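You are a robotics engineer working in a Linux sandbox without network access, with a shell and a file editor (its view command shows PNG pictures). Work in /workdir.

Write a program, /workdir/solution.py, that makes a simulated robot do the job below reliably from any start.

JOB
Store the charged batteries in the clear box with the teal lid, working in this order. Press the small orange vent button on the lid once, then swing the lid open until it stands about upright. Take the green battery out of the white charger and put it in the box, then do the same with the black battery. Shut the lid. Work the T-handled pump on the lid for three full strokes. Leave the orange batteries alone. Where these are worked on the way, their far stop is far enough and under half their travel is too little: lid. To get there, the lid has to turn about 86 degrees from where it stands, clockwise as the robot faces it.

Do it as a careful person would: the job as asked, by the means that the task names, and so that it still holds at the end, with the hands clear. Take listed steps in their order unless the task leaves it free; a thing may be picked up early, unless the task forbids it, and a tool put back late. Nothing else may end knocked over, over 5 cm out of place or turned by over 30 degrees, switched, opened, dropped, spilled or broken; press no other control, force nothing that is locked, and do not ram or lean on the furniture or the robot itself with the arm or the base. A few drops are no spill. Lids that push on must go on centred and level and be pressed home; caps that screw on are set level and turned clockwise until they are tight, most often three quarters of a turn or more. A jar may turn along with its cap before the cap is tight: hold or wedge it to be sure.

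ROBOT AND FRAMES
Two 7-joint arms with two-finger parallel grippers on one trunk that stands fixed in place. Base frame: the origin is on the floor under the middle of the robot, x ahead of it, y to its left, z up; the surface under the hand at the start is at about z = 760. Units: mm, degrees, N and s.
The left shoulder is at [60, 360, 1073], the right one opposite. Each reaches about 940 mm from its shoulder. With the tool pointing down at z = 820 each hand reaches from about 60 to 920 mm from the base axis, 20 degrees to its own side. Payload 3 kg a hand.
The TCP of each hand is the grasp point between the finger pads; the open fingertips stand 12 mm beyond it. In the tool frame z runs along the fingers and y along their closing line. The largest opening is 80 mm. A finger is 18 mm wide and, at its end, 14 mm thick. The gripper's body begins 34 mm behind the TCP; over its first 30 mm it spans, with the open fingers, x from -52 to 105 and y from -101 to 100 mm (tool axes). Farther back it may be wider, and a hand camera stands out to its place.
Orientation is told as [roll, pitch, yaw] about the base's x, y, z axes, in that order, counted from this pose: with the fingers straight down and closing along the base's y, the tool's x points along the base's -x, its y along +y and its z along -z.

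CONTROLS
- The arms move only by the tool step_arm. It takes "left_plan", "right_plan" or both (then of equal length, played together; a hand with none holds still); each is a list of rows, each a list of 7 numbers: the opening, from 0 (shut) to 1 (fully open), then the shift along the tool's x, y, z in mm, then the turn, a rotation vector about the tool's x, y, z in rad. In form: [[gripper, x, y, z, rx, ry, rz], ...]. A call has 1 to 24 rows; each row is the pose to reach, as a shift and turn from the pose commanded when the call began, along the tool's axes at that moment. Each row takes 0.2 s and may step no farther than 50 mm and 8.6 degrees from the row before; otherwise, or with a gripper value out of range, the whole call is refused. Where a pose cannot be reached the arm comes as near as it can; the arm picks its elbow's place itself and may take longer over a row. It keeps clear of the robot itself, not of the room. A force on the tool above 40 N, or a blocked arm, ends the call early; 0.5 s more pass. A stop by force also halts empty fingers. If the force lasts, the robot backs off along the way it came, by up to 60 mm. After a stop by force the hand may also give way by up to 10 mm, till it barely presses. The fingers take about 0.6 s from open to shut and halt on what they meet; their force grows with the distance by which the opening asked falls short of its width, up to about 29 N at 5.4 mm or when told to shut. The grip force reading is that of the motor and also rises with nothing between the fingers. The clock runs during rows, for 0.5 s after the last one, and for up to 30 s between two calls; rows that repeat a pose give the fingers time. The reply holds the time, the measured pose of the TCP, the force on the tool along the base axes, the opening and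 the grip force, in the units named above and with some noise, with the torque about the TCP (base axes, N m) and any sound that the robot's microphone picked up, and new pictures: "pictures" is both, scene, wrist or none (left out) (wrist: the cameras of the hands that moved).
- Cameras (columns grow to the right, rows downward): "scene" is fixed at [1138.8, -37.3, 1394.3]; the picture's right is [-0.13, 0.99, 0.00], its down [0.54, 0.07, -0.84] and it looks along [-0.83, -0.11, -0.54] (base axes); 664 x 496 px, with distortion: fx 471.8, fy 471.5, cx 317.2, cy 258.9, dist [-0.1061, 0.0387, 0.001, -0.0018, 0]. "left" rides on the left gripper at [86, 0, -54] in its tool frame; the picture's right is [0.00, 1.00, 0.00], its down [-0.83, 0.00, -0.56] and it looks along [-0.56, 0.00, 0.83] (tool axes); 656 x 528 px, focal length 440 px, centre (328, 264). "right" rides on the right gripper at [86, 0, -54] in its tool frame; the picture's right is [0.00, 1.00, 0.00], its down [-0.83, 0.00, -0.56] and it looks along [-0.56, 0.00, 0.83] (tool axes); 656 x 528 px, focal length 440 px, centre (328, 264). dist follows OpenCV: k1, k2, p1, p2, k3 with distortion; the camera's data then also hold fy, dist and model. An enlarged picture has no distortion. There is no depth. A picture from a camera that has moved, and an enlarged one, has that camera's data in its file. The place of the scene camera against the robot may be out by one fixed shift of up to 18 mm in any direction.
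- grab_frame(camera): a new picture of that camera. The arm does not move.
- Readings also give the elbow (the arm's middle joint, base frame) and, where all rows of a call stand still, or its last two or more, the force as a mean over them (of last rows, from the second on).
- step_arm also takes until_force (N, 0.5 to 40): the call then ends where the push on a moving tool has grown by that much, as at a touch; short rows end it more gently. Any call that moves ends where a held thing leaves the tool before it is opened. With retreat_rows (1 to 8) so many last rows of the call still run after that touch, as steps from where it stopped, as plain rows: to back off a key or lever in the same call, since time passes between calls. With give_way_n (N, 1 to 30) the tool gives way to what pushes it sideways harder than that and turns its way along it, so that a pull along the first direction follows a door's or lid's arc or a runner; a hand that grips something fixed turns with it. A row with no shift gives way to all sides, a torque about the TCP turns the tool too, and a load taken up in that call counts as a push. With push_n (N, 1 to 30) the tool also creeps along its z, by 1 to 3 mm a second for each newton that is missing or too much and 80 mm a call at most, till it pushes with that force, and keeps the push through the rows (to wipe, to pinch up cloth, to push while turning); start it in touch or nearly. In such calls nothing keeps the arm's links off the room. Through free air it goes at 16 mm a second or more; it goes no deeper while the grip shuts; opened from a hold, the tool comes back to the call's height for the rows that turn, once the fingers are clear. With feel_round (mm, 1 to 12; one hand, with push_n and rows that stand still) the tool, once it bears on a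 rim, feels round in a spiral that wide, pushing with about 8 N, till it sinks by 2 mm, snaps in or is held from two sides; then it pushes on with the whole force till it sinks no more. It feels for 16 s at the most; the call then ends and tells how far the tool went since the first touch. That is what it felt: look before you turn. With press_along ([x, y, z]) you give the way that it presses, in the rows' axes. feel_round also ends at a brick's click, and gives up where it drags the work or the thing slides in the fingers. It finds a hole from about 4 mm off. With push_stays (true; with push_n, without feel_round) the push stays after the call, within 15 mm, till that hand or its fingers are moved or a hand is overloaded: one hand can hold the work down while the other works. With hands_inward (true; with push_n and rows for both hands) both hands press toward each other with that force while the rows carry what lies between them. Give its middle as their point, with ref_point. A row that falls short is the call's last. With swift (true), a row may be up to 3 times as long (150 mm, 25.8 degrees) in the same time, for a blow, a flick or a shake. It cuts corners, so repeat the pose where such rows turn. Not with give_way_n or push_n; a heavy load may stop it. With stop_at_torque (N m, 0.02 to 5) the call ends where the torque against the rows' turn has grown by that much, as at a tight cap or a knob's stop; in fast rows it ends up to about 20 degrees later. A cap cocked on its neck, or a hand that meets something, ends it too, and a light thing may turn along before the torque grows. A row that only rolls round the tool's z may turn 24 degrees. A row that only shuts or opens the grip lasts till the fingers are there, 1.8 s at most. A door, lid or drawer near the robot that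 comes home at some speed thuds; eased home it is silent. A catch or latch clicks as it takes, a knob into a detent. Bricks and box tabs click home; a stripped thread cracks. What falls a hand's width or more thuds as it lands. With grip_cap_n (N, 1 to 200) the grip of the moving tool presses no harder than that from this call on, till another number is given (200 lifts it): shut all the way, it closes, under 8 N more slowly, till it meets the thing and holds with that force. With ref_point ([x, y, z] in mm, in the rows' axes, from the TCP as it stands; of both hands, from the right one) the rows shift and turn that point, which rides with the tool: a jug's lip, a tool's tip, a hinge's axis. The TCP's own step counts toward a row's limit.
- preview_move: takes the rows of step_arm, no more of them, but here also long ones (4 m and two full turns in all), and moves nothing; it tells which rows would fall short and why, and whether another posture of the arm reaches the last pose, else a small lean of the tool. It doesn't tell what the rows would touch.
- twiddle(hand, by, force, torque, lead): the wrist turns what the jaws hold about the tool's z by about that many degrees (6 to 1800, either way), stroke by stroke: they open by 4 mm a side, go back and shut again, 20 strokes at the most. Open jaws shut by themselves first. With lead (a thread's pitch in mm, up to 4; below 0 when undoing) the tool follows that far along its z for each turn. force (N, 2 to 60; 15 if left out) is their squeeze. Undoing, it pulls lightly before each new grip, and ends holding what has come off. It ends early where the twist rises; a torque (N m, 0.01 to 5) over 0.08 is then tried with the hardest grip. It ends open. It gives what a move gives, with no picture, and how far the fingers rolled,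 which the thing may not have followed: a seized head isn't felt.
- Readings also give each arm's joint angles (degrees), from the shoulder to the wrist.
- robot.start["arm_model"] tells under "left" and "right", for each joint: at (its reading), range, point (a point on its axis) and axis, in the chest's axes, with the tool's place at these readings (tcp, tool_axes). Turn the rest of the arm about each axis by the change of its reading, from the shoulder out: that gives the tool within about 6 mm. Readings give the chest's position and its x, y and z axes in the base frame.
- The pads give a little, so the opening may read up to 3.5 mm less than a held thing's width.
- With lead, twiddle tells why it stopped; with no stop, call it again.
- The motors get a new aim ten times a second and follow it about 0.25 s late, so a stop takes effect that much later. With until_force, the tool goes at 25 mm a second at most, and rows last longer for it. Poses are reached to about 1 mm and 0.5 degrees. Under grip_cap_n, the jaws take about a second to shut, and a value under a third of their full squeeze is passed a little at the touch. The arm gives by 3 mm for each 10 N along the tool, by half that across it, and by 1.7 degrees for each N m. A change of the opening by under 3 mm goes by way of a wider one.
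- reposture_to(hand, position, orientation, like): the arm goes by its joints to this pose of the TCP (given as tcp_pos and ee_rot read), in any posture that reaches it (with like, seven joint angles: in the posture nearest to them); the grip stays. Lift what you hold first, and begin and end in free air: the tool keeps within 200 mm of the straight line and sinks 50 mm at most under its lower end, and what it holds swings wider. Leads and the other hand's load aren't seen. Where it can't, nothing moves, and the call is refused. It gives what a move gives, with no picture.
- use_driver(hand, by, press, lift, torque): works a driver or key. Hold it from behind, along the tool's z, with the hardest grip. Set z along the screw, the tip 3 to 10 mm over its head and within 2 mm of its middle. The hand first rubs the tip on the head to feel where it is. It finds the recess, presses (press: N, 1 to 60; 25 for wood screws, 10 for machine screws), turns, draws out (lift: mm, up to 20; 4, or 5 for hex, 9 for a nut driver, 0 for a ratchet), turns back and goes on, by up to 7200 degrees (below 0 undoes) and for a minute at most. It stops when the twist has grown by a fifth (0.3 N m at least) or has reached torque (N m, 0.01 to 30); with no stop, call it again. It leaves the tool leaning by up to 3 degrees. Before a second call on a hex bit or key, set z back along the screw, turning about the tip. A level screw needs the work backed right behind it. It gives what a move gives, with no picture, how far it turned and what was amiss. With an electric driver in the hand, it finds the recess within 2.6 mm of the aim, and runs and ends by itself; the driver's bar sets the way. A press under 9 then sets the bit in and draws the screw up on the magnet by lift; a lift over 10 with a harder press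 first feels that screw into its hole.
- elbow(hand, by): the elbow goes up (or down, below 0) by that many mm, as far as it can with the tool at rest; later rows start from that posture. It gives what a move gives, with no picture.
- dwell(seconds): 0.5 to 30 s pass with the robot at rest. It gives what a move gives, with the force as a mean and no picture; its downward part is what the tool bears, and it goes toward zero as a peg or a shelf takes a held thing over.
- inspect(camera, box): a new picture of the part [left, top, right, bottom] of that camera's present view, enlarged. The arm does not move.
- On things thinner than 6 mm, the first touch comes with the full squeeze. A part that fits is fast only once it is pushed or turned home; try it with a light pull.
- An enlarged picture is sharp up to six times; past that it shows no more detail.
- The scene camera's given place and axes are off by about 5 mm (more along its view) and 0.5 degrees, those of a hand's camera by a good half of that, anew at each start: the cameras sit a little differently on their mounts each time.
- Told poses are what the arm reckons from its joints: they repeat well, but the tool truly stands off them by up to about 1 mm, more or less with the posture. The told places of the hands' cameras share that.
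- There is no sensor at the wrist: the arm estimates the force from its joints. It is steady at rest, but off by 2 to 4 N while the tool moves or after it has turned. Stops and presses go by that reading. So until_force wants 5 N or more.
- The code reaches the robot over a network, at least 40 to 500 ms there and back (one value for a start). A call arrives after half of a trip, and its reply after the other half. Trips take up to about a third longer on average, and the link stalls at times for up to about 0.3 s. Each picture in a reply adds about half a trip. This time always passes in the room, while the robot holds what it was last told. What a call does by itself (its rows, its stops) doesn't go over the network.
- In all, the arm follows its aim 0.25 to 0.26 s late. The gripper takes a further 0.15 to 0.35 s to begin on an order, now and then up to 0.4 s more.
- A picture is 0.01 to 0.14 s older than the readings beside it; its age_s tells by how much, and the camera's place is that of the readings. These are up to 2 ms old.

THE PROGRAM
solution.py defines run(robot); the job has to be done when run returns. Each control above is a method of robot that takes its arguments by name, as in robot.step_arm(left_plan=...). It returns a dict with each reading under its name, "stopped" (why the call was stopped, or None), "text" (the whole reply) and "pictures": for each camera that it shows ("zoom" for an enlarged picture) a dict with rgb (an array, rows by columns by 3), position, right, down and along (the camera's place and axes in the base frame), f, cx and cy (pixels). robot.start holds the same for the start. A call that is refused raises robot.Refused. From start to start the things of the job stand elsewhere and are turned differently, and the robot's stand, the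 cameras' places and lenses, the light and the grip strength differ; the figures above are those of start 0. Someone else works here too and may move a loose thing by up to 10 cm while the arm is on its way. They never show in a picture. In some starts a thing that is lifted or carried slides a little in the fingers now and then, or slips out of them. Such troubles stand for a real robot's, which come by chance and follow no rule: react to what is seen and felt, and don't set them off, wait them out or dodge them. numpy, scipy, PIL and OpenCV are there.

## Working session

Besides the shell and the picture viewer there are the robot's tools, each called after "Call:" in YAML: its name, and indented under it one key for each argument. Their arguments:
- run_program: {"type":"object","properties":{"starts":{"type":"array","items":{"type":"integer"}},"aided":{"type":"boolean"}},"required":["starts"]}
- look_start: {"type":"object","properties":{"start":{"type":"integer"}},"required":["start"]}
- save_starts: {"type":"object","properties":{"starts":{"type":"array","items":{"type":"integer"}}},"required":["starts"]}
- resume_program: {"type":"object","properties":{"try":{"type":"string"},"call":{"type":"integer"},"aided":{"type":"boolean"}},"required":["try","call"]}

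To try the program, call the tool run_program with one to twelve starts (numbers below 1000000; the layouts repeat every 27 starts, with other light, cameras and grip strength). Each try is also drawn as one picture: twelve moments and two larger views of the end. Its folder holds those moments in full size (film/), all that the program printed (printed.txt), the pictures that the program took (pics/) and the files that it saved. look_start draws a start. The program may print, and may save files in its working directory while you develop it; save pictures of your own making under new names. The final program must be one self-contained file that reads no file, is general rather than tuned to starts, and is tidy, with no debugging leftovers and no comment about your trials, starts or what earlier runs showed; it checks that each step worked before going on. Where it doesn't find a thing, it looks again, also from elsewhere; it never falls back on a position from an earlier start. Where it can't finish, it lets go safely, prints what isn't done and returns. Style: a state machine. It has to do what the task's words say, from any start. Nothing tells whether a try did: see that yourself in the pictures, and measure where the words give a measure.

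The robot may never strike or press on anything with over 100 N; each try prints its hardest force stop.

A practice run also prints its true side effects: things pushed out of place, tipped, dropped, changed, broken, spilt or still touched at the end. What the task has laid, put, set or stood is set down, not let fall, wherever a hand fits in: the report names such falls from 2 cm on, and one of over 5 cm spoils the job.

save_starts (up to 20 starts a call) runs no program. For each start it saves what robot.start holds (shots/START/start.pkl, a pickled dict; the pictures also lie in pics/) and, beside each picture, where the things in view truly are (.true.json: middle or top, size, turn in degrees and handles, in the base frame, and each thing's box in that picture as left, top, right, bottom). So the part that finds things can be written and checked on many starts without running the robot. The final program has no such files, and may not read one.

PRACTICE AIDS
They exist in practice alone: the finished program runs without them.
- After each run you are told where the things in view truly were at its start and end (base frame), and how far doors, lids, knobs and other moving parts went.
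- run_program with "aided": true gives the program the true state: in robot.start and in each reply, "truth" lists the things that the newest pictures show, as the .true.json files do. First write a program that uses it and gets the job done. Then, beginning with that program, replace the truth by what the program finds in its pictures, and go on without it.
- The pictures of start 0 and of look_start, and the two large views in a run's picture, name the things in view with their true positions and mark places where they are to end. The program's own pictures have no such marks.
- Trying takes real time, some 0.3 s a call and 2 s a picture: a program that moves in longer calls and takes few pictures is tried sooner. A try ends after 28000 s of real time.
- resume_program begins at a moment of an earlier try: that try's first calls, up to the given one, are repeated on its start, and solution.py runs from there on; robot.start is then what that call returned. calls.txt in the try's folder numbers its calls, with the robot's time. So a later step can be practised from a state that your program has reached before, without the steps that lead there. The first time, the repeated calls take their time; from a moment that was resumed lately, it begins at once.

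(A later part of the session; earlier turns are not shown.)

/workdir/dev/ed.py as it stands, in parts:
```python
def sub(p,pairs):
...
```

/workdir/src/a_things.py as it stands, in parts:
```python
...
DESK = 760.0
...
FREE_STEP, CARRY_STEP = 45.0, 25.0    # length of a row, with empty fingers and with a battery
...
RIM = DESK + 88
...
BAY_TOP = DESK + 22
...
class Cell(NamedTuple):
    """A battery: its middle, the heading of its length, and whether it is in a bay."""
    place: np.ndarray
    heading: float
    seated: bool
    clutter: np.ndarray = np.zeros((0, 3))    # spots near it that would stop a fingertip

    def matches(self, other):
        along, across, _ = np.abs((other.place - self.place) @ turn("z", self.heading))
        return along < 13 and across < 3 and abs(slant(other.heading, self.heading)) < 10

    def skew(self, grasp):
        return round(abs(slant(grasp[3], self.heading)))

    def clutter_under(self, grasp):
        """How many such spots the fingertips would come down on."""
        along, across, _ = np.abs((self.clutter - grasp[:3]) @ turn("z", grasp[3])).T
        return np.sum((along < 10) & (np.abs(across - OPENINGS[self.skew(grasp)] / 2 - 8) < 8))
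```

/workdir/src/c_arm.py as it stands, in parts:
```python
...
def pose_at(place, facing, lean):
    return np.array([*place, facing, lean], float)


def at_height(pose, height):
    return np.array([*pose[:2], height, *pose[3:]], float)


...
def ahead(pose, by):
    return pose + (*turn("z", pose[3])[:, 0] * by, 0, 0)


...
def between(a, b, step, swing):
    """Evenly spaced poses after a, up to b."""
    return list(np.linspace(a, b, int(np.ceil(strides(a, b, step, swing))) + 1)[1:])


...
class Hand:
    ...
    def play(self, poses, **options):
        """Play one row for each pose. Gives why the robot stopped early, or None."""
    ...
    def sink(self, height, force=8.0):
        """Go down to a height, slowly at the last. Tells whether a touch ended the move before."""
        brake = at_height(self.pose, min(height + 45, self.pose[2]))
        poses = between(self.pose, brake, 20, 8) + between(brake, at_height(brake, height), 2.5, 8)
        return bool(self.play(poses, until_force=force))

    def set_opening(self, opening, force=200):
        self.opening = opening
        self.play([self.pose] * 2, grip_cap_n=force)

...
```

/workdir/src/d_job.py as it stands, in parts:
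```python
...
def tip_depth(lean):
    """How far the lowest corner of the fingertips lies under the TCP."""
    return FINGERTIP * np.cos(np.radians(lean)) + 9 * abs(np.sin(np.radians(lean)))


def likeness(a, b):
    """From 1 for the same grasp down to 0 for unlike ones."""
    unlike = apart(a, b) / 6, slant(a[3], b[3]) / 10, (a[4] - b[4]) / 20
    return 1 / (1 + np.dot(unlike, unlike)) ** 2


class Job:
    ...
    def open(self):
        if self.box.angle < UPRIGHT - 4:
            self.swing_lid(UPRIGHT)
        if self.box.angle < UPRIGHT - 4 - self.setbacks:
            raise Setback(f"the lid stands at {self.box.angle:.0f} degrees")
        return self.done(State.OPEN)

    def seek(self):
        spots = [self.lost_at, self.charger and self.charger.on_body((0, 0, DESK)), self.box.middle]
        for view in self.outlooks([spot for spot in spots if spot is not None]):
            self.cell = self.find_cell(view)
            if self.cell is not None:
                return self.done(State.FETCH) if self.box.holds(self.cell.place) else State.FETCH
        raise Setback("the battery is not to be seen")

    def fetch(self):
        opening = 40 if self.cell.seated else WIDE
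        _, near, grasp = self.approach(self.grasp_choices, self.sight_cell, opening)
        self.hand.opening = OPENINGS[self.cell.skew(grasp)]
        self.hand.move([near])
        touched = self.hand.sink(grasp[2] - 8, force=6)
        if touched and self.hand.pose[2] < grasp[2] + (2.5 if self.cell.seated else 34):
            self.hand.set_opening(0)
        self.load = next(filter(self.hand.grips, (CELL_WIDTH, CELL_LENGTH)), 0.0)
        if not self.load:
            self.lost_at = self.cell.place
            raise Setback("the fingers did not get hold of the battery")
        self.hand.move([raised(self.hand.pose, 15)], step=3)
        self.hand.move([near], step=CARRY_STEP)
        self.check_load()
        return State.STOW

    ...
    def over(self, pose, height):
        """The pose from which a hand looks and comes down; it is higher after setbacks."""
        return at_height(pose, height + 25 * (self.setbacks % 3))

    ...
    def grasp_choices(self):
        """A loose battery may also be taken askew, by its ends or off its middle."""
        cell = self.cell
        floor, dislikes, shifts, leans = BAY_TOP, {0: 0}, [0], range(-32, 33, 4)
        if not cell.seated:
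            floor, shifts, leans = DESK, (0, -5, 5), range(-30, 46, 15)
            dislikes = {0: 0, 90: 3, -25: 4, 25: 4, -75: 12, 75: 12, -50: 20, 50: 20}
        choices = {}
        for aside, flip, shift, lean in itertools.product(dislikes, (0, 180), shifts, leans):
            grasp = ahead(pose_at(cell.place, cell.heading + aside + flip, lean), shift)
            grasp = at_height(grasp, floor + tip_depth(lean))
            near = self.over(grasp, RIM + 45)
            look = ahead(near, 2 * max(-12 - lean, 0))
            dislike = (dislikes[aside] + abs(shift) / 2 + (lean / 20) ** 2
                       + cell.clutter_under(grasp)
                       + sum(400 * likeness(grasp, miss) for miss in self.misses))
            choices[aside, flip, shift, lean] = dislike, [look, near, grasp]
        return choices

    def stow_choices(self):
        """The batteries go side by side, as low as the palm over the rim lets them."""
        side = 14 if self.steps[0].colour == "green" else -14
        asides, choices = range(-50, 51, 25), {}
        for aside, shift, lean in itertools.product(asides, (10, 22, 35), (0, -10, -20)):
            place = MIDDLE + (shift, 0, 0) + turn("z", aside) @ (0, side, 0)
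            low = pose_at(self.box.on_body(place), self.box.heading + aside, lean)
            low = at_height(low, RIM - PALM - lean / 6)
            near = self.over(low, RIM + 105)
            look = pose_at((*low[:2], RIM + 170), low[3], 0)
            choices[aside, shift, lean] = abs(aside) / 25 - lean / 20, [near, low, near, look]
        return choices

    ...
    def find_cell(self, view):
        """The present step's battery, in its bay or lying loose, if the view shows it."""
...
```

```bash
cd /workdir && cat src/b_vision.py
```

```text
# --------------------------------------------------------------------------
# Seeing
# --------------------------------------------------------------------------

class View:
    """A picture with its camera, and maps of the colours that matter."""

    def __init__(self, picture, place=None, axes=None):
        told_axes = [picture[key] for key in ("right", "down", "along")]
        self.place = np.array(picture["position"] if place is None else place, float)
        self.axes = np.array(told_axes if axes is None else axes, float)
        self.focal = np.array([picture["f"], picture.get("fy") or picture["f"]], float)
        self.centre = np.array([picture["cx"], picture["cy"]]) - 0.5
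        dist = picture.get("dist")
        self.dist = np.zeros(5) if dist is None else np.array(dist, float)

        rgb = cv2.GaussianBlur(np.asarray(picture["rgb"], np.float32), (0, 0), 0.7)
        red, green, blue = cv2.split(rgb)
        level = (red + green + blue) / 3 + 20
        tint = (green - red + 0.3 * (green - blue)) / level     # about 0 for wood and for greys
        tint -= np.median(tint[level > np.percentile(level, 60) - 1])
        self.teal = np.clip(tint / 0.25 + 0.15, 0, 1)
        self.green = (green - np.maximum(red, blue)) / level
        self.orange = (red - green) / level
        self.warm = (red - blue) / level
        self.light = red / np.float32(np.percentile(red[::4, ::4], 85) + 1)
        self.dark = np.clip((150 - np.maximum(np.maximum(red, green), blue)) / 110, 0, 1)
        self.clear = np.zeros_like(red)
        self.clear[4:-4, 4:-4] = 1

    def depth(self, points):
        return (points - self.place) @ self.axes[2]

    def project(self, points):
        local = (points - self.place) @ self.axes.T
        depth = np.maximum(local[..., 2], 1.0)
        x, y = local[..., 0] / depth, local[..., 1] / depth
        if self.dist.any():
            k1, k2, p1, p2, k3 = self.dist
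            r = np.minimum(x * x + y * y, 1.5)
            x, y = (x * k + 2 * p1 * x * y + p2 * (r + 2 * x * x),
                    y * k + 2 * p2 * x * y + p1 * (r + 2 * y * y))
        return np.stack([x, y], -1) * self.focal + self.centre

    def ground(self, pixels, height):
        """Where the rays through these pixels pass the given height."""
        flat = (np.reshape(pixels, (-1, 1, 2)) - self.centre) / self.focal
        flat = cv2.undistortPoints(flat, np.eye(3), self.dist)[:, 0]
        rays = flat @ self.axes[:2] + self.axes[2]
        return self.place + rays * (height - self.place[2]) / np.minimum(rays[:, 2:], -1e-3)

    def cover(self, solids):
        """A map that is 1 where these solids show, and 0 elsewhere."""
        image = np.zeros_like(self.clear)
        for solid in solids:
            pixels = np.round(self.project(solid)).astype(np.int32)
            cv2.fillConvexPoly(image, cv2.convexHull(pixels), 1)
        return image

    def at(self, image, points):
        return sample(image, self.project(points))


def sample(image, pixels):
    x, y = (np.atleast_2d(pixels[..., k]).astype(np.float32) for k in (0, 1))
    return cv2.remap(image, x, y, cv2.INTER_LINEAR).reshape(pixels.shape[:-1])


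def blobs(mask, least_area):
    found = cv2.findContours(mask.astype(np.uint8), cv2.RETR_EXTERNAL, cv2.CHAIN_APPROX_NONE)[0]
    return [blob for blob in found if cv2.contourArea(blob) >= least_area]


def within_reach(places):
    x, y = places[..., 0], places[..., 1]
    return (x > 300) & (x < 950) & (np.abs(y) < 500)


class Outline:
    """Evenly spaced points on the outline that convex solids have in a view."""

    def __init__(self, view, solids, covers):
        points = np.vstack(solids + covers)
        pixels, depth = view.project(points), view.depth(points)
        owner = np.repeat(np.arange(len(solids + covers)), [len(s) for s in solids + covers])
        hulls = {}
        for n in np.unique(owner):
            mine = np.flatnonzero((owner == n) & (depth > 20))
            if len(mine) > 3:
                order = cv2.convexHull(pixels[mine].astype(np.float32), returnPoints=False)
                ring = mine[order[:, 0]]
                sides = pixels[np.roll(ring, -1)] - pixels[ring]
                length = np.linalg.norm(sides, axis=1) + 1e-9
                hulls[n] = ring, sides[:, ::-1] * (1, -1) / length[:, None], length
        rows = [np.zeros((0, 5))]
        for n in sorted(set(hulls) & set(range(len(solids)))):
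            ring, normal, length = hulls[n]
            way = np.r_[0, np.cumsum(length)]
            marks = np.arange(0, way[-1], np.clip(3.0, way[-1] / 1500, way[-1] / 30))
            side = np.searchsorted(way, marks, "right").clip(1, len(ring)) - 1
            a, b, share = ring[side], np.roll(ring, -1)[side], (marks - way[side]) / length[side]
            spots = pixels[a] + (pixels[b] - pixels[a]) * share[:, None]
            free = np.ones(len(marks), bool)
            for other, out, _ in (hull for m, hull in hulls.items() if m != n):
                free &= (spots @ out.T - (out * pixels[other]).sum(1)).max(1) > 2
            share = share * depth[a] / (share * depth[a] + (1 - share) * depth[b])
            rows.append(np.column_stack([a, b, share, normal[side]])[free])
        rows = np.vstack(rows)
        self.ends, self.share, self.normal = rows[:, :2].T.astype(int), rows[:, 2:3], rows[:, 3:]

    def on(self, solids):
        """The same points on solids that may have moved a little."""
        first, second = np.vstack(solids)[self.ends]
        return first + (second - first) * self.share


def slide_outline(view, image, shape, shifts, slack):
    """The shift at which a shape stands out best in a colour map, and how well."""
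    outline = Outline(view, *shape)
    some = slice(None, None, len(outline.normal) // 120 + 1)
    points, normal = outline.on(shape[0])[some], outline.normal[some]
    if len(points) < 10:
        return 0.0, np.zeros(3)
    across = normal * np.maximum(slack * view.focal[0] / view.depth(points), 1.5)[:, None]
    pixels = view.project(points + shifts[:, None])
    inner, outer = pixels - across, pixels + across
    seen = sample(view.clear, inner) * sample(view.clear, outer)
    contrast = (seen * (sample(image, inner) - sample(image, outer))).mean(1)
    best = np.argmax(contrast * (1 - 1e-3 * np.linalg.norm(shifts, axis=1)))
    return float(contrast[best]), shifts[best]


def fit_outline(view, image, shape, guess, spread, reaches):
    """Fit shape(values) to the edges of a colour map.

    Gives the values, the share of the visible outline that lies on an edge,
    and the share of the outline that is visible.
    """
    guess, stiffness = np.array(guess, float), np.array(spread, float) ** -2
    values = guess.copy()
    for reach in reaches:
        solids, covers = shape(values)
        outline = Outline(view, solids, covers)
        if len(outline.normal) < 20:
            return guess, 0.0, 0.0
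        pixels = view.project(outline.on(solids))
        steps = np.arange(-reach - 1, reach + 1.1, 0.5)
        lines = pixels[:, None] + steps[:, None] * outline.normal[:, None]
        seen = sample(view.clear, lines).min(1) > 0.9
        if seen.sum() < 20:
            return guess, 0.0, 0.0
        profile = sample(image, lines)
        drop = profile[:, :-4] - profile[:, 4:]
        near = np.abs(np.arange(drop.shape[1]) - drop.argmax(1)[:, None]) <= 3
        peak = near * np.clip(drop - drop.max(1, keepdims=True) / 2, 0, None) + 1e-9
        offset = peak @ steps[2:-2] / peak.sum(1)
        trust = seen * np.clip(drop.max(1) / 0.25 - 0.2, 0, 1)
        nudged = [view.project(outline.on(shape(values + nudge)[0]))
                  for nudge in 0.05 * np.eye(len(values))]
        slope = ((nudged - pixels) * outline.normal).sum(2).T / 0.05
        change = np.zeros(len(values))
        for scale in reach / np.array([1, 2, 3, 4]):
            weight = 0.1 * trust / (1 + ((offset - slope @ change) / scale) ** 2) ** 2
            change = np.linalg.solve(slope.T * weight @ slope + np.diag(stiffness),
                                     slope.T @ (weight * offset) + stiffness * (guess - values))
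        values += change
    leeway = 1.2 + view.focal[0] / view.depth(outline.on(solids))
    matched = (np.abs(offset - slope @ change) < leeway) & (trust > 0.4)
    return values, matched.sum() / seen.sum(), seen.mean()


class Mount(NamedTuple):
    """A hand camera's place and axes in the tool frame, and how sure they are."""
    score: float
    place: np.ndarray
    axes: np.ndarray


def calibrate(picture, tcp, tool):
    """Correct the told mount of a hand camera by where it sees the open finger pads."""
    told = [picture[key] for key in ("right", "down", "along")]
    view = View(picture, (picture["position"] - tcp) @ tool, np.array(told) @ tool)

    def twist(values):
        return Rotation.from_rotvec(view.axes[2] * values[3], degrees=True).as_matrix()

    def pads(values):
        return [PAD_PART * (1, side, 1) @ twist(values).T + values[:3] for side in (-1, 1)], []

    toward = -view.place / np.linalg.norm(view.place)
    shifts = np.vstack([lattice(8, 0.5) @ view.axes + toward * far for far in range(-6, 7, 3)])
    shift = slide_outline(view, view.dark, pads(np.zeros(4)), shifts, 0.65)[1]
    values, match, _ = fit_outline(view, view.dark, pads, [*shift, 0], (5, 5, 5, 0.5), (6, 4, 3))
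    if match < 0.6:
        return Mount(0.0, view.place, view.axes)
    return Mount(match, (view.place - values[:3]) @ twist(values), view.axes @ twist(values))


def fit_box(view, box, span, step):
    """Settle a guess of the box on its outline; also gives fit_outline's two shares."""
    shift = slide_outline(view, view.teal, box.shape(), lattice(span, step), 0.7 * step)[1]
    values, match, seen = fit_outline(
        view, view.teal, lambda values: Box(*values).shape(),
        box.centred(box.middle + shift), (6, 6, 4, 5 if box.angle else 1), (14, 8, 6, 5))
    box = Box(*values)
    return box._replace(angle=box.angle if box.angle > AJAR else 0.0), match, seen


def sees_button(view, box):
    spots = box.on_lid(BUTTON + lattice(4, 4))
    return bool(np.mean(view.at(view.orange, spots) > 0.4) > 0.7)


def track_box(view, box):
    """The box, if the view shows it about where it was."""
    found, match, _ = fit_box(view, box, 9, 3)
    return found if match > 0.55 and apart(found.middle, box.middle) < 14 else None


def search_box(view, angles, known=None):
    """Look for the box all over a view. Gives a score up to about 1, and the box."""
    headings = range(0, 360, 15) if known is None else known.heading + np.arange(-45, 46, 15)
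    guesses = []
    for blob, angle in itertools.product(blobs(view.teal * view.clear > 0.55, 400), angles):
        edge = view.ground(blob[::3], RIM + 10 + 80 * np.sin(np.radians(angle)))
        size = cv2.contourArea(edge[:, :2].astype(np.float32))
        if not within_reach(edge.mean(0)) or size < 2500:
            continue
        for heading in headings:
            box = Box(0, 0, heading, angle)
            box = box.centred(edge.mean(0) + box.middle - box.on_lid(LID_PARTS[0]).mean(0))
            contrast, shift = slide_outline(view, view.teal, box.shape(), lattice(70, 10), 7)
            guesses.append((contrast, box.centred(box.middle + shift)))
    results = [(0.0, None)]
    for _, guess in sorted(guesses, reverse=True)[:6]:
        box, match, seen = fit_box(view, guess, 8, 4)
        face = box.on_lid(lattice(50, 20) + (MIDDLE[0], 0, RIM + 6))
        filled = view.at(view.teal * view.clear, face).sum() / (view.at(view.clear, face).sum() + 1)
        doubt = 0.7 if box.angle < 20 and not sees_button(view, box) else 1.0
        results.append((match * min(1, seen / 0.7) * min(1, filled / 0.6) * doubt, box))
    return max(results, key=SCORE)


def track_charger(view, charger):
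    """The charger, if the view shows it about where it was."""
    dark = np.clip(1.1 - view.light / 0.8, 0, 1)
    shift = slide_outline(view, dark, charger.shape(), lattice(21, 1.5), 1.5)[1]
    values, match, seen = fit_outline(view, dark, lambda values: Charger(*values).shape(),
                                      np.add(charger, shift), (5, 5, 5), (5, 3, 2))
    steep = apart(view.place, values) < 1.8 * (view.place[2] - DESK)
    return Charger(*values) if steep and match > 0.6 and seen > 0.6 else None


def search_charger(view, known=None):
    """Look for two dark bays side by side on white. Far from a known place they must be plainer."""
    grid = np.stack(np.meshgrid(np.arange(240, 1010, 2.5), np.arange(-560, 560, 2.5),
                                [BAY_TOP - 3], indexing="ij"), -1)[:, :, 0]
    belief = np.float32(within_reach(grid))
    if known is not None:
        belief[np.linalg.norm(grid[..., :2] - known[:2], axis=-1) > 160] *= 0.6
    white = np.clip(view.light / 0.8, 0, 1) * np.clip(1.4 - 2 * np.abs(view.warm), 0, 1)
    dark = np.clip(1.3 - view.light / 0.6, 0, 1)
    pixels = view.project(grid)
    white, dark = sample(white * view.clear, pixels), sample(dark * view.clear, pixels)
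    guesses = []
    for heading in range(-90, 90, 10):
        along, across, _ = np.moveaxis(square(60, 2.5) @ turn("z", heading), -1, 0)
        strips = ((dark, -BAY_OFFSET, 9), (dark, BAY_OFFSET, 9),
                  (white, 0, 5), (white, -42, 4), (white, 42, 4))
        score = belief
        for image, middle, half in strips:
            kernel = np.float32((np.abs(along) < 28) & (np.abs(across - middle) < half))
            score = score * cv2.filter2D(image, -1, kernel / kernel.sum())
        x, y, _ = grid.reshape(-1, 3)[score.argmax()]
        guesses.append((score.max(), Charger(x, y, heading)))
    score, guess = max(guesses)
    return track_charger(view, guess) if score > 0.23 else None


def seated_cell(view, colour, charger):
    """The battery of that colour, if it is in a bay. The black one shows by its bright cap."""
    def shade(image, side, first, last):
        spots = [(x, side + y, SEATED) for x in np.linspace(first, last, 5) for y in (-3, 0, 3)]
        return np.median(view.at(image, charger.on_body(spots)))

    scores = {"green": [(0.12, None)], "black": [(0.17, None)]}
    for side in (-BAY_OFFSET, BAY_OFFSET):
        cell = Cell(charger.on_body((0, side, SEATED)), charger.heading, True)
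        green = shade(view.green, side, -8, 8)
        cap = max(shade(view.light, side, 14, 23), shade(view.light, side, -23, -14))
        scores["green"].append((green, cell))
        scores["black"].append(((cap - shade(view.light, side, -8, 8)) * (green < 0.12), cell))
    return max(scores[colour], key=SCORE)[1]


def cell_clues(view, colour, box, charger):
    """Maps of what speaks for a battery's sleeve, for its cap, and for the ground round it."""
    bays, hollows = (view.cover([bay + grown * (bay - bay.mean(0)) for bay in charger.shape()[0]])
                     for grown in (0.15, -0.2))
    tinted = green = np.clip(view.green / 0.15 - 0.1, 0, 1)
    sleeve, cap = 1.5 * green - 0.5, np.zeros_like(green)
    if colour == "black":     # the bays are black too, so they tell only where they are not
        plate = view.cover([charger.on_body(PLATE_PART)]) * (1 - bays)
        bright = np.clip(view.light / 0.25 - 1.2, 0, 1)
        grey = np.clip(1 - np.abs(view.light - 0.6) / 0.3, -0.5, 1)
        dark = np.clip(np.log(0.75 / (view.light + 0.01)) / 1.2 + 0.12 * plate, 0, 1)
        tinted = dark * (1 - green)
        sleeve = np.where(bays, -0.5 * bright - green, 1.5 * tinted - 0.5)
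        cap = 0.25 * bright * hollows + 0.3 * grey * plate
    ground = np.clip(view.light / 0.3 - 0.7, 0, 1) * np.clip(1.3 - 1.3 * tinted, 0, 1)
    seen = view.clear * (1 - view.cover(box.shape()[0]))
    return sleeve * seen, cap * seen, 1.5 * np.where(bays, 0.9, ground) * seen


def cell_scores(clues, step, heading):
    """How well a battery of that heading fits at each point of the clues, seen from above."""
    along, across, _ = np.moveaxis(square(36, step) @ turn("z", heading), -1, 0)
    off = np.maximum(np.abs(along) - SLEEVE_LENGTH / 2, np.abs(across) - CELL_WIDTH / 2)
    parts = (off < 0,
             (np.abs(along - CELL_LENGTH / 2) < 7.5) & (np.abs(across) < 4.5),
             (off > 2.3) & (off < 9) & ((along < 0) | (np.abs(across) > 9)))
    return sum(cv2.filter2D(clue, -1, np.float32(part / part.sum()))
               for clue, part in zip(clues, parts)) - 1.5


def loose_cell(view, colour, box, charger, near):
    """The battery of that colour, if the view shows it lying loose. Far ones must be plainer."""
    clues = cell_clues(view, colour, box, charger)
    place, heading, score = near, 0, 0.0
    searches = (390, 3, np.arange(0, 360, 15)), (54, 1, np.r_[-12:13:3, 168:193:3])
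    for span, step, turns in searches:
        grid = square(span, step) + (*place[:2], DESK + 8)
        perched = charger.bears(grid)
        grid[perched, 2] = SEATED
        pixels = view.project(grid)
        flat = [sample(clue, pixels) for clue in clues]
        scores = np.array([cell_scores(flat, step, heading + angle) for angle in turns])
        distance = np.linalg.norm((grid - near)[..., :2], axis=-1)
        scores += 0.3 * perched - np.maximum(distance - 120, 0) / 1000
        scores *= within_reach(grid)
        inner = slice(32 // step, -32 // step)
        scores, grid = scores[:, inner, inner], grid[inner, inner]
        best, row, column = np.unravel_index(scores.argmax(), scores.shape)
        place, heading, score = grid[row, column], heading + turns[best], scores.max()
    if score < 0.35:
        return None
    place = place + toward_cap(view, place, heading)
    clutter = charger.contacts() if charger.bears(place) else clutter_near(view, place)
    return Cell(place, heading, False, clutter)


def toward_cap(view, place, heading):
    """From a sleeve's middle to the battery's. The shiny cap shows as stripes beyond one end."""
    axes = turn("z", heading).T
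    patch = square(9, 1.5) * (0.4, 1, 1)
    stripes = [np.abs(np.diff(view.at(view.light, place + (patch + (end, 0, 0)) @ axes).mean(0)))
               for end in (CELL_LENGTH / 2, -CELL_LENGTH / 2)]
    fore, aft = np.sum(stripes, axis=1) + 0.05
    return axes[0] * np.clip(np.log2(fore / aft), -1, 1) * (CELL_LENGTH - SLEEVE_LENGTH) / 2


def clutter_near(view, place):
    """Spots round a place that do not look like the bare desk."""
    spots = lattice(66, 3) + (*place[:2], DESK + 6)
    warm = view.at(view.warm, spots)
    odd = np.abs(warm - np.percentile(warm, 75) - 0.09) > 0.26
    return spots[odd & (view.at(view.clear, spots) > 0.9)]
```

```bash
cd /workdir && cat dev/build.sh dev/harness.py dev/scatter.py dev/ed.py; ls; ls runs 2>/dev/null | tail -20
```

```text
#!/bin/bash
# build.sh [extra files...]
cd /workdir; (cat src/a_things.py; echo; cat src/b_vision.py src/c_arm.py src/d_job.py "$@") > solution.py; python3 -m py_compile solution.py; wc -l solution.py


# ======== development harness ========
import pickle as _pickle, time as _time, builtins as _b
def print(*a):
    with open('trace.txt','a') as f: _b.print(*a,file=f)
    if not str(a[0]).startswith((' ','STATE','Done','STOW: drop')): _b.print(str(a[0])[:45])
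class _Spy:
    def __init__(s,robot):
        s.r=robot; s.start=robot.start; s.Refused=robot.Refused; s.log=[('start',{},robot.start)]; s.hook=None; s.told=set()
    def __getattr__(s,name):
        def call(**kw):
            r=(s.hook and s.hook(name,kw)) or getattr(s.r,name)(**kw); s.log.append((name,kw,r)); n=len(s.log)-1
            if name=='step_arm':
                h='left' if 'left_plan' in kw else 'right'
                print(f'  #{n} t{r["clock"]} {h[0]} n{len(kw[h+"_plan"])}',*[f'{k}={v}' for k,v in kw.items() if 'plan' not in k],r[h+'_tcp_pos'],r[h+'_ee_rot'],'F',r[h+'_ft_force'],'w',r[h+'_width'],r[h+'_gripper_force'],[int(q) for q in r[h+'_joint angles']],*[x[:90] for x in r['text'].split('\n') if not x.startswith(('left','right','clock','chest'))])
            elif name=='reposture_to':
                h=kw['hand']; print(f'  #{n} t{r["clock"]} repo {h[0]}',r[h+'_tcp_pos'],r[h+'_ee_rot'],[int(q) for q in kw['like']],[int(q) for q in r[h+'_joint angles']],*[x[:150] for x in r['text'].split('\n') if not x.startswith(('left','right','clock','chest'))])
            else:
                print(f'  #{n}',name,kw)
                for t in r.get('truth') or []:
                    if t['name']=='lid': print('      T lid',t['pivot'][:2],round(float(np.degrees(np.arctan2(t['axis'][0],-t['axis'][1]))),1),t['now'])
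                    if t['name']=='pump handle' and t['now']>.5: print('      T pump',t['now'])
                    if t['name'] in('rechargeable battery','battery charger') and str(t['centre']) not in s.told: s.told.add(str(t['centre'])); print('      T',t['name'][-7:],t['centre'],t['yaw'],t['tilt'])
            return r
        return call
def _trace(cls,name,show):
    f=getattr(cls,name)
    def g(self,*a,**k):
        t=_time.process_time()
        if show is None: print('STATE',name)
        r=f(self,*a,**k)
        if show: print(f'    {name} {_time.process_time()-t:.1f}s',show(self,r))
        return r
    setattr(cls,name,g)
np.set_printoptions(suppress=True,precision=1,linewidth=200)
for _s in State:
    if _s is not State.END: _trace(Job,_s.name.lower(),None)
_trace(Job,'sight_box',lambda j,r:np.array(j.box))
_trace(Job,'locate',lambda j,r:(np.array(j.box),np.array(j.charger)))
_trace(Job,'find_cell',lambda j,r:(r and r[:3],j.charger and np.array(j.charger)))
_trace(Planner,'best',lambda p,r:f'{r.hand.name} {r.work[0]} top {max(w[2] for w in r.way):.0f}')
def _setup(job,spy): pass
def run(robot):
    spy=_Spy(robot)
    try:
        job=Job(spy); _setup(job,spy); job.run()
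    finally:
        _pickle.dump(spy.log,open('log.pkl','wb'))

_NDROP={'g':2,'b':2}; _TRUTH=False
def _setup(job,spy):
    rng=np.random.default_rng(int(abs(spy.start['left_tcp_pos'][0])*10)+_SEED); left=dict(_NDROP); T0=spy.start['truth']
    C0=np.mean([t['centre'] for t in T0 if t['name']=='rechargeable battery' and t['centre'][2]>780],0)
    def true_cell(view,colour,box,charger,near):
        T=[r for n,k,r in spy.log if n=='grab_frame' and k['camera']!='scene'][-1]['truth']
        B=[t for t in T if t['name']=='rechargeable battery' and t['centre'][2]>700 and min(apart(t['centre'],C0+(-200,y,0)) for y in(-150,-180))>14]
        if colour=='green': B=[t for t in B if not(apart(t['centre'],charger.on_body((0,-22,0)))<8 and t['centre'][2]<788)]
        else:
            B.sort(key=lambda t:box.holds(np.array(t['centre'])))
            if B and box.holds(np.array(B[-1]['centre'])) and job.hand.pose[2]!=RIM+170: B=B[:-1]
        if not B: return None
        p=np.array(B[0]['centre'])
        return Cell(p,(B[0]['yaw']+90)%180,False,np.zeros((0,3)) if charger.bears(p) else clutter_near(view,p))
    if _TRUTH: globals()['loose_cell']=true_cell
    stow=job.stow
    def scatter():
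        c=job.steps[0].colour[0]
        if not left[c]: return stow()
        left[c]-=1
        for _ in range(30):
            kind=rng.choice(['charger','wall','pad','edge','line'],p=[.3,.22,.18,.12,.18] if c=='b' else [.2,.25,.2,.15,.2]); z=rng.uniform(815,850)
            if kind=='charger': p=job.charger.on_body((*rng.uniform(-30,30,2),0))
            if kind=='edge': p=job.charger.on_body(turn('z',rng.choice([90,180,270]))@(rng.uniform(58,75),rng.uniform(-50,50),0)); z=800
            if kind=='pad': p=C0+(rng.uniform(-130,20),rng.uniform(125,190),0); z=800
            if kind=='wall': p=job.box.on_body(MIDDLE+turn('z',rng.choice([-90,0,90]))@(rng.uniform(103,125),rng.uniform(-80,80),0)); z=870
            if kind=='line': p=C0+(job.box.middle-C0)*rng.uniform(.2,.6); z=900
            if kind=='line' and apart(p,job.box.middle)<130: continue
            if p[0]<C0[0]-205 or apart(p,C0+(-200,-165,0))<70: continue
            f=rng.uniform(0,180)
            try: route=job.plan({(k,l):(abs(l)/10,[pose_at((*p[:2],h),f+k,l) for h in(905,z)]) for k in(0,180) for l in(0,-15)},0)
            except Setback: continue
            break
        job.travel(route,0); job.hand.move([route.work[-1]],step=15)
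        job.hand.set_opening(job.load+20); job.hand.move([at_height(job.hand.pose,905)]); job.hand.set_opening(0)
        job.setbacks=0; job.misses=[]
        raise Setback(f'drop {c} {kind}')
    job.stow=scatter
_SEED=5
def sub(p,pairs):
    p='/workdir/'+p; s=open(p).read()
    for a,b in pairs:
        if isinstance(a,tuple):
            assert s.count(a[0])==1,(p,a,s.count(a[0])); i=s.index(a[0]); j=s.index(a[1],i) if a[1] else len(s); s=s[:i]+b+s[j:]
        else:
            assert s.count(a)==1,(p,a,s.count(a)); s=s.replace(a,b)
    open(p,'w').write(s)
__pycache__
dev
pics
runs
shots
solution.py
src
start0
012_start28
012_start31
012_start32
012_start33
012_start34
012_start36
012_start37
012_start39
012_start40
012_start43
013_start36
014_start36
016_start34
016_start43
016_start54
016_start56
016_start62
016_start65
016_start71
016_start72
```

```bash
cd /workdir && for s in 56 72 34; do echo == $s; cat runs/016_start$s/printed.txt | head -40; done; grep -n "STATE\|find_cell\| T \|^[A-Z]" runs/016_start56/trace.txt | sed -n '30,110p' | cut -c1-200
```

```text
== 56
FETCH: the fingers did not get hold of the ba
FETCH: stopped in row 7 (right hand): the hel
FETCH: the battery is not where it was
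FETCH: the battery is not where it was
FETCH: the battery is not where it was
FETCH: the battery is not where it was
FETCH: the battery is not where it was
FETCH: the battery is not where it was
FETCH: the battery is not where it was
Not done: put the green battery in the box; p
== 72
STOW: stopped in row 8 (right hand): the held
FETCH: stopped in row 8 (left hand): the held
FETCH: the fingers did not get hold of the ba
FETCH: the battery has left the fingers
FETCH: the battery is not where it was
FETCH: the battery is not where it was
FETCH: the battery is not where it was
FETCH: the battery is not where it was
FETCH: the battery is not where it was
FETCH: the battery is not where it was
FETCH: the battery is not where it was
FETCH: the battery is not where it was
Not done: put the black battery in the box; s
== 34
FETCH: the fingers did not get hold of the ba
FETCH: the fingers did not get hold of the ba
FETCH: the fingers did not get hold of the ba
FETCH: the fingers did not get hold of the ba
FETCH: the fingers did not get hold of the ba
FETCH: the fingers did not get hold of the ba
FETCH: the fingers did not get hold of the ba
FETCH: the fingers did not get hold of the ba
FETCH: stopped in row 19 (right hand): the ar
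Not done: put the green battery in the box; p
87:      T lid [447.0, -63.0] 70.7 89.7
88:    find_cell 1.8s ((array([601.1,  34.7, 768. ]), np.int64(336), False), array([ 691.1, -181.3,   -0.1]))
92:      T lid [447.0, -63.0] 70.7 89.7
93:    find_cell 1.7s ((array([603.1,  33.7, 768. ]), np.int64(336), False), array([ 691.1, -181.3,   -0.1]))
106:STOW: drop g charger
107:STATE recover
112:STATE locate
114:      T lid [447.0, -63.0] 70.7 89.7
115:      T battery [758.0, -54.0, 767.0] 54.0 180
117:STATE seek
118:    find_cell 1.7s (None, array([ 691.1, -181.3,   -0.1]))
120:      T lid [447.0, -63.0] 70.7 89.7
121:    find_cell 0.0s (None, array([ 694.9, -180.2,    0.1]))
125:      T lid [447.0, -63.0] 70.7 89.7
126:    find_cell 0.6s ((array([752.2, -49.9, 768. ]), np.int64(141), False), array([ 690.5, -180.1,    0. ]))
127:STATE fetch
131:      T lid [447.0, -63.0] 70.7 89.7
132:    find_cell 1.7s ((array([751.2, -48.9, 768. ]), np.int64(141), False), array([ 690.5, -180.1,    0. ]))
137:FETCH: the fingers did not get hold of the battery
138:STATE recover
143:STATE locate
145:      T lid [447.0, -63.0] 70.7 89.7
146:      T battery [779.0, -42.0, 767.0] 76.0 180
148:STATE seek
149:    find_cell 1.9s (None, array([ 690.5, -180.1,    0. ]))
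151:      T lid [447.0, -63.0] 70.7 89.7
152:    find_cell 0.0s (None, array([ 695.1, -180.3,    0.2]))
156:      T lid [447.0, -63.0] 70.7 89.7
157:    find_cell 0.6s ((array([771.2, -39.9, 768. ]), np.int64(525), False), array([ 689.4, -180.9,    0. ]))
158:STATE fetch
162:      T lid [447.0, -63.0] 70.7 89.7
163:    find_cell 0.7s ((array([770.2, -39.9, 768. ]), np.int64(165), False), array([ 689.1, -180.9,   -0.1]))
171:FETCH: stopped in row 7 (right hand): the held thing left the tool; the commanded pose is now the measured one
172:STATE recover
177:STATE locate
179:      T lid [447.0, -63.0] 70.7 89.7
180:      T battery [759.0, -38.0, 785.0] 109.0 90
182:STATE seek
183:    find_cell 1.3s (None, array([ 689.1, -180.9,   -0.1]))
185:      T lid [447.0, -63.0] 70.7 89.7
186:    find_cell 0.0s (None, array([ 695.2, -180.4,    0.1]))
190:      T lid [447.0, -63.0] 70.7 89.7
191:    find_cell 0.6s (None, array([ 688.9, -181. ,    0.1]))
195:      T lid [447.0, -63.0] 70.7 89.7
196:    find_cell 0.6s (None, array([ 690.1, -179.9,    0. ]))
200:      T lid [447.0, -63.0] 70.7 89.7
201:    find_cell 1.3s (None, array([ 690.1, -179.9,    0. ]))
206:      T lid [447.0, -63.0] 70.7 89.7
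207:    find_cell 0.6s ((array([777. , -40.7, 768. ]), np.int64(174), False), array([ 693.3, -182.5,   -0.3]))
208:STATE fetch
213:      T lid [447.0, -63.0] 70.7 89.7
214:    find_cell 1.7s ((array([758. , -26.7, 768. ]), np.int64(279), False), array([ 693.3, -182.5,   -0.3]))
218:      T lid [447.0, -63.0] 70.7 89.7
219:    find_cell 1.7s (None, array([ 693.3, -182.5,   -0.3]))
220:FETCH: the battery is not where it was
221:STATE recover
226:STATE locate
228:      T lid [447.0, -63.0] 70.7 89.7
230:STATE seek
231:    find_cell 1.6s (None, array([ 693.3, -182.5,   -0.3]))
233:      T lid [447.0, -63.0] 70.7 89.7
234:    find_cell 0.0s (None, array([ 695.1, -180.1,    0. ]))
238:      T lid [447.0, -63.0] 70.7 89.7
239:    find_cell 0.5s (None, array([ 688.9, -181.1,    0.1]))
243:      T lid [447.0, -63.0] 70.7 89.7
244:    find_cell 0.6s (None, array([ 689.9, -180.2,   -0. ]))
248:      T lid [447.0, -63.0] 70.7 89.7
249:    find_cell 1.7s (None, array([ 689.9, -180.2,   -0. ]))
254:      T lid [447.0, -63.0] 70.7 89.7
255:    find_cell 0.5s ((array([777. , -40.7, 768. ]), np.int64(180), False), array([ 693.5, -182.6,   -0.2]))
256:STATE fetch
261:      T lid [447.0, -63.0] 70.7 89.7
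262:    find_cell 1.7s (None, array([ 693.5, -182.6,   -0.2]))
263:FETCH: the battery is not where it was
264:STATE recover
269:STATE locate
271:      T lid [447.0, -63.0] 70.7 89.7
273:STATE seek
274:    find_cell 1.4s (None, array([ 693.5, -182.6,   -0.2]))
276:      T lid [447.0, -63.0] 70.7 89.7
277:    find_cell 0.0s (None, array([ 695.2, -180.2,    0.1]))
```

```bash
cd /workdir && python3 dev/ga.py 16.34; python3 dev/ga.py 16.72; cat dev/t6.py | head -60
```

```text
== 016_start34
 #26 ch[1 22] z786 h0 : [s-0 l-12 e-1,-1 tip782 w12]
 #46 ch[31 -67] z767 h-20 : [s-1 l15 e4,-2 tip774 w0] [s86 l-15 e-5,7 tip781 w] [s86 l-15 e-5,7 tip774 w0] [s-26 l30 e4,3 tip774 w0] [s24 l-15 e-4,3 tip774 w0] [s-88 l30 e6,-7 tip782 w] [s-88 l30 e6,-7 tip771 w0] [s-1 l-15 e-8,0 tip774 w0] [s-26 l15 e13,4 tip774 w0] [s24 l30 e14,-4 tip782 w] [s24 l30 e13,-4 tip774 w0] <#160 the arm was blocked; the c>
== 016_start72
 #28 ch[0 22] z786 h0 : [s0 l8 e0,0 tip782 w12]
 #45 ch[-125 182] z773 h-90 box[92 -91] h8: [s-50 l15 e-5,4 tip760 w13/12] <#50 the held thing left the to>
 #62 ch[19 113] z767 h-13 : [s-2 l0 e-5,-1 tip782 w] [s-2 l0 e-5,-1 tip760 w12/0] <#66 the held thing left the to>
 #75 ch[-44 83] z767 h-15 : [s90 l0 e-46,46 tip760 w0] [s0 l15 e11,0 tip760 w12]
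 #105 ch[0 -22] z786 h0 : [s0 l8 e0,-1 tip782 w12]
 #124 ch[-72 49] z774 h-30 : [s-3 l30 e8,1 tip760 w13/0]
exec(open('/workdir/dev/cls.py').read().split("def work")[0])
def work(k):
    r=trial(*(make(k) if k>=20 else Ls[k])); import re
    a,b=r.split('\n'); return f"{k} "+re.sub(r'\^\d+|\w\w:','',a)+' |'+re.sub(r'\((..)[^)]*\)','',b.strip())[:130]
if __name__=='__main__':
    for r in mp.Pool(2).imap(work,map(int,A)): print(r,flush=True)
```

```bash
cd /workdir && cp -r src dev/src_016 && python3 - <<'E'
exec(open('dev/ed.py').read())
sub('src/a_things.py',[
('''    clutter: np.ndarray = np.zeros((0, 3))    # spots near it that would stop a fingertip
''','''    clutter: np.ndarray = np.zeros((0, 3))    # spots near it that would stop a fingertip
    on_end: bool = False                      # whether it is taken to stand rather than lie
'''),
])
sub('src/c_arm.py',[
('''        poses = between(self.pose, brake, 20, 8) + between(brake, at_height(brake, height), 2.5, 8)
        return bool(self.play(poses, until_force=force))
''','''        slow = between(brake, at_height(brake, height), 2.5, 8)
        return bool(self.play(between(self.pose, brake, FREE_STEP, 8) + slow, until_force=force))
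'''),
])
sub('src/d_job.py',[
(('''        floor, dislikes, shifts, leans = BAY_TOP''','''    def stow_choices'''),
'''        floor, leans, holds = BAY_TOP, range(-32, 33, 4), {(0, 0): 0}
        if cell.on_end:
            floor, holds = DESK + 28, {(90, 0): 0}
        elif not cell.seated:
            floor, leans, holds = DESK, range(-30, 46, 15), {(0, -14): 3, (0, 14): 3}
            askew = {0: 0, 90: 3, -25: 4, 25: 4, -75: 12, 75: 12, -50: 20, 50: 20}
            holds.update({(aside, shift): askew[aside] for aside in askew for shift in (0, -5, 5)})
        choices = {}
        for (aside, shift), flip, lean in itertools.product(holds, (0, 180), leans):
            grasp = ahead(pose_at(cell.place, cell.heading + aside + flip, lean), shift)
            grasp = at_height(grasp, floor + tip_depth(lean))
            near = self.over(grasp, RIM + 45)
            look = ahead(near, 2 * max(-12 - lean, 0))
            dislike = (holds[aside, shift] + abs(shift) / 2 + (lean / 20) ** 2
                       + cell.clutter_under(grasp)
                       + sum(400 * likeness(grasp, miss) for miss in self.misses))
            choices[aside, flip, shift, lean] = dislike, [look, near, grasp]
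        return choices

'''),
('''        if touched and self.hand.pose[2] < grasp[2] + (2.5 if self.cell.seated else 34):
            self.hand.set_opening(0)
''','''        short = self.hand.pose[2] - grasp[2]
        if (touched and short < 2.5) if self.cell.seated else short < 34:
            self.hand.set_opening(0)
'''),
('''        cell = self.find_cell(view)
        if cell is None or self.box.holds(cell.place):
''','''        cell = self.find_cell(view)
        if cell is None and not self.cell.seated and self.setbacks > 3:
            cell = self.cell._replace(on_end=True)      # it shows from the side, but not from above
        if cell is None or self.box.holds(cell.place):
'''),
])
E
awk 'length>100' src/*.py; bash dev/build.sh dev/harness.py; grep -n "^ *#\(7[0-9]\|8[0-9]\|9[0-9]\) " runs/016_start56/trace.txt | cut -c1-170; sed -n '75,100p' runs/016_start56/calls.txt | cut -c1-120; ls dev
```

```text
1501 solution.py
139:  #70 t185.9 r n2 grip_cap_n=200 [750.2, -49.5, 785.0] [-0.2, 0.0, 141.0] F [-0.9, 0.2, 2.4] w 12.1 0.1 [36, 61, -18, 67, 20, 53, -125]
140:  #71 t187.5 r n5 [749.6, -49.7, 823.7] [-0.1, 0.0, 141.0] F [-0.6, -0.2, -1.5] w 12.1 0.1 [36, 57, -18, 69, 18, 56, -125]
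142:  #72 t193.3 r n21 [471.3, 14.6, 1099.7] [0.2, 12.2, -138.9] F [0.7, -1.8, 0.0] w 79.7 0.0 [50, -5, -8, 124, -1, 49, -177]
144:  #73 grab_frame {'camera': 'right'}
150:  #74 grab_frame {'camera': 'scene'}
154:  #75 t200.8 r n8 [749.2, -50.2, 1100.1] [0.1, 12.0, -177.3] F [-1.0, -0.7, -1.2] w 79.7 0.0 [38, 33, -19, 72, 6, 65, -161]
155:  #76 grab_frame {'camera': 'right'}
160:  #77 t207.4 r n11 [769.6, -40.7, 942.9] [0.0, 0.2, 164.9] F [-0.4, -0.3, -0.7] w 79.7 0.1 [33, 53, -16, 57, 14, 71, -146]
161:  #78 grab_frame {'camera': 'right'}
164:  #79 t209.2 r n2 [768.9, -40.5, 943.3] [0.0, 0.2, 165.0] F [0.2, -2.0, -0.9] w 79.7 0.1 [33, 53, -16, 57, 13, 70, -146]
165:  #80 t211.1 r n1 [768.5, -40.9, 942.8] [0.0, 0.2, 165.0] F [-1.0, -1.1, -2.2] w 20.7 0.0 [33, 53, -16, 57, 13, 70, -146]
166:  #81 t218.2 r n13 until_force=6 [768.3, -41.1, 794.4] [0.0, 0.1, 165.0] F [0.8, 1.4, 1.5] w 20.7 0.0 [32, 65, -15, 58, 15, 58, -146]
167:  #82 t221.1 r n12 until_force=6 [769.0, -40.9, 771.9] [0.0, 0.1, 165.0] F [0.8, -1.4, 0.8] w 20.7 0.0 [32, 68, -14, 56, 15, 57, -146] stopped in row 11 (right hand):
168:  #83 t222.5 r n2 grip_cap_n=200 [769.0, -40.8, 771.9] [0.0, 0.2, 165.0] F [0.5, -1.3, 0.9] w 12.4 26.6 [32, 68, -14, 56, 15, 57, -146]
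169:  #84 t224.3 r n6 [768.5, -40.9, 787.1] [0.0, 0.1, 165.0] F [1.0, -1.7, -1.6] w 12.4 27.2 [32, 66, -14, 57, 15, 58, -146]
170:  #85 t226.3 r n8 [770.0, -40.7, 910.4] [0.0, 0.2, 164.9] F [1.9, -1.1, -0.1] w 0.0 20.9 [31, 54, -13, 58, 11, 67, -145] stopped in row 7 (right hand): the held thing
173:  #86 t227.7 r n2 grip_cap_n=200 [769.2, -40.7, 910.5] [0.1, 0.1, 165.0] F [0.9, 0.7, 1.2] w 12.1 0.0 [32, 54, -13, 58, 11, 67, -145]
174:  #87 t229.3 r n5 [769.6, -40.5, 950.0] [0.1, 0.1, 165.0] F [0.5, -0.9, -1.8] w 12.1 0.0 [31, 52, -13, 56, 10, 71, -144]
176:  #88 t234.2 r n18 [472.7, 15.0, 1099.4] [0.0, 12.0, -138.8] F [1.4, -2.1, -0.7] w 79.9 0.1 [52, -5, -10, 124, -1, 49, -177]
178:  #89 grab_frame {'camera': 'right'}
184:  #90 grab_frame {'camera': 'scene'}
188:  #91 t240.5 r n8 [769.9, -40.3, 1100.0] [0.2, 11.8, -175.8] F [1.1, -1.4, 0.0] w 79.9 0.1 [37, 39, -19, 61, 8, 69, -163]
189:  #92 grab_frame {'camera': 'right'}
193:  #93 t243.6 r n5 [688.4, -180.4, 1099.2] [0.2, 12.2, 154.5] F [1.5, -2.1, -0.5] w 79.9 0.0 [46, 14, -31, 100, -1, 58, -137]
194:  #94 grab_frame {'camera': 'right'}
198:  #95 t247.5 r n10 [471.8, 15.7, 1099.6] [0.0, 12.0, -138.7] F [0.4, -0.4, -0.3] w 79.9 0.0 [58, -5, -15, 124, -2, 49, -177]
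199:  #96 grab_frame {'camera': 'right'}
203:  #97 t253.2 r n17 [410.1, 5.9, 1099.6] [-0.2, 10.8, 86.9] F [2.0, 0.4, -0.2] w 79.9 0.0 [51, -3, -2, 116, -7, 75, -35]
204:  #98 t257.2 r n17 [369.3, -0.1, 1269.8] [0.0, 9.9, 0.1] F [-1.8, -1.3, 1.6] w 79.9 0.0 [45, -9, 0, 99, 7, 97, 46]
205:  #99 grab_frame {'camera': 'right'}
75 200.8 s step_arm
76 200.9 s grab_frame
77 207.4 s step_arm
78 207.4 s grab_frame
79 209.2 s step_arm
80 211.1 s step_arm
81 218.2 s step_arm
82 221.1 s step_arm
83 222.5 s step_arm
84 224.3 s step_arm
85 226.3 s step_arm
86 227.7 s step_arm
87 229.3 s step_arm
88 234.2 s step_arm
89 234.3 s grab_frame
90 237.3 s grab_frame
91 240.5 s step_arm
92 240.6 s grab_frame
93 243.6 s step_arm
94 243.7 s grab_frame
95 247.5 s step_arm
96 247.7 s grab_frame
97 253.2 s step_arm
98 257.2 s step_arm
99 257.3 s grab_frame
100 263.9 s step_arm
all.sh
bm.py
build.sh
cls.py
col.py
det.py
dimlib.py
dims.py
dims2.py
drops.py
dv.py
dv2.py
dv3.py
ed.py
ev.py
fing.py
fing2.py
ga.py
harness.py
kin.py
lc.py
lib0.py
list.py
mkdrop.py
mkset.py
mock.py
mont.py
nw.py
ov.py
pic.py
pr.sh
rect.py
replay.py
rnd.py
scatter.py
set
solution_v1.py
src_016
src_v1
study.py
study2.py
t1.py
t2.py
t3.py
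t4.py
t5.py
t6.py
t7.py
t8.py
t9.py
tab.py
tm.py
truth.py
tv.py
vis0.py
```

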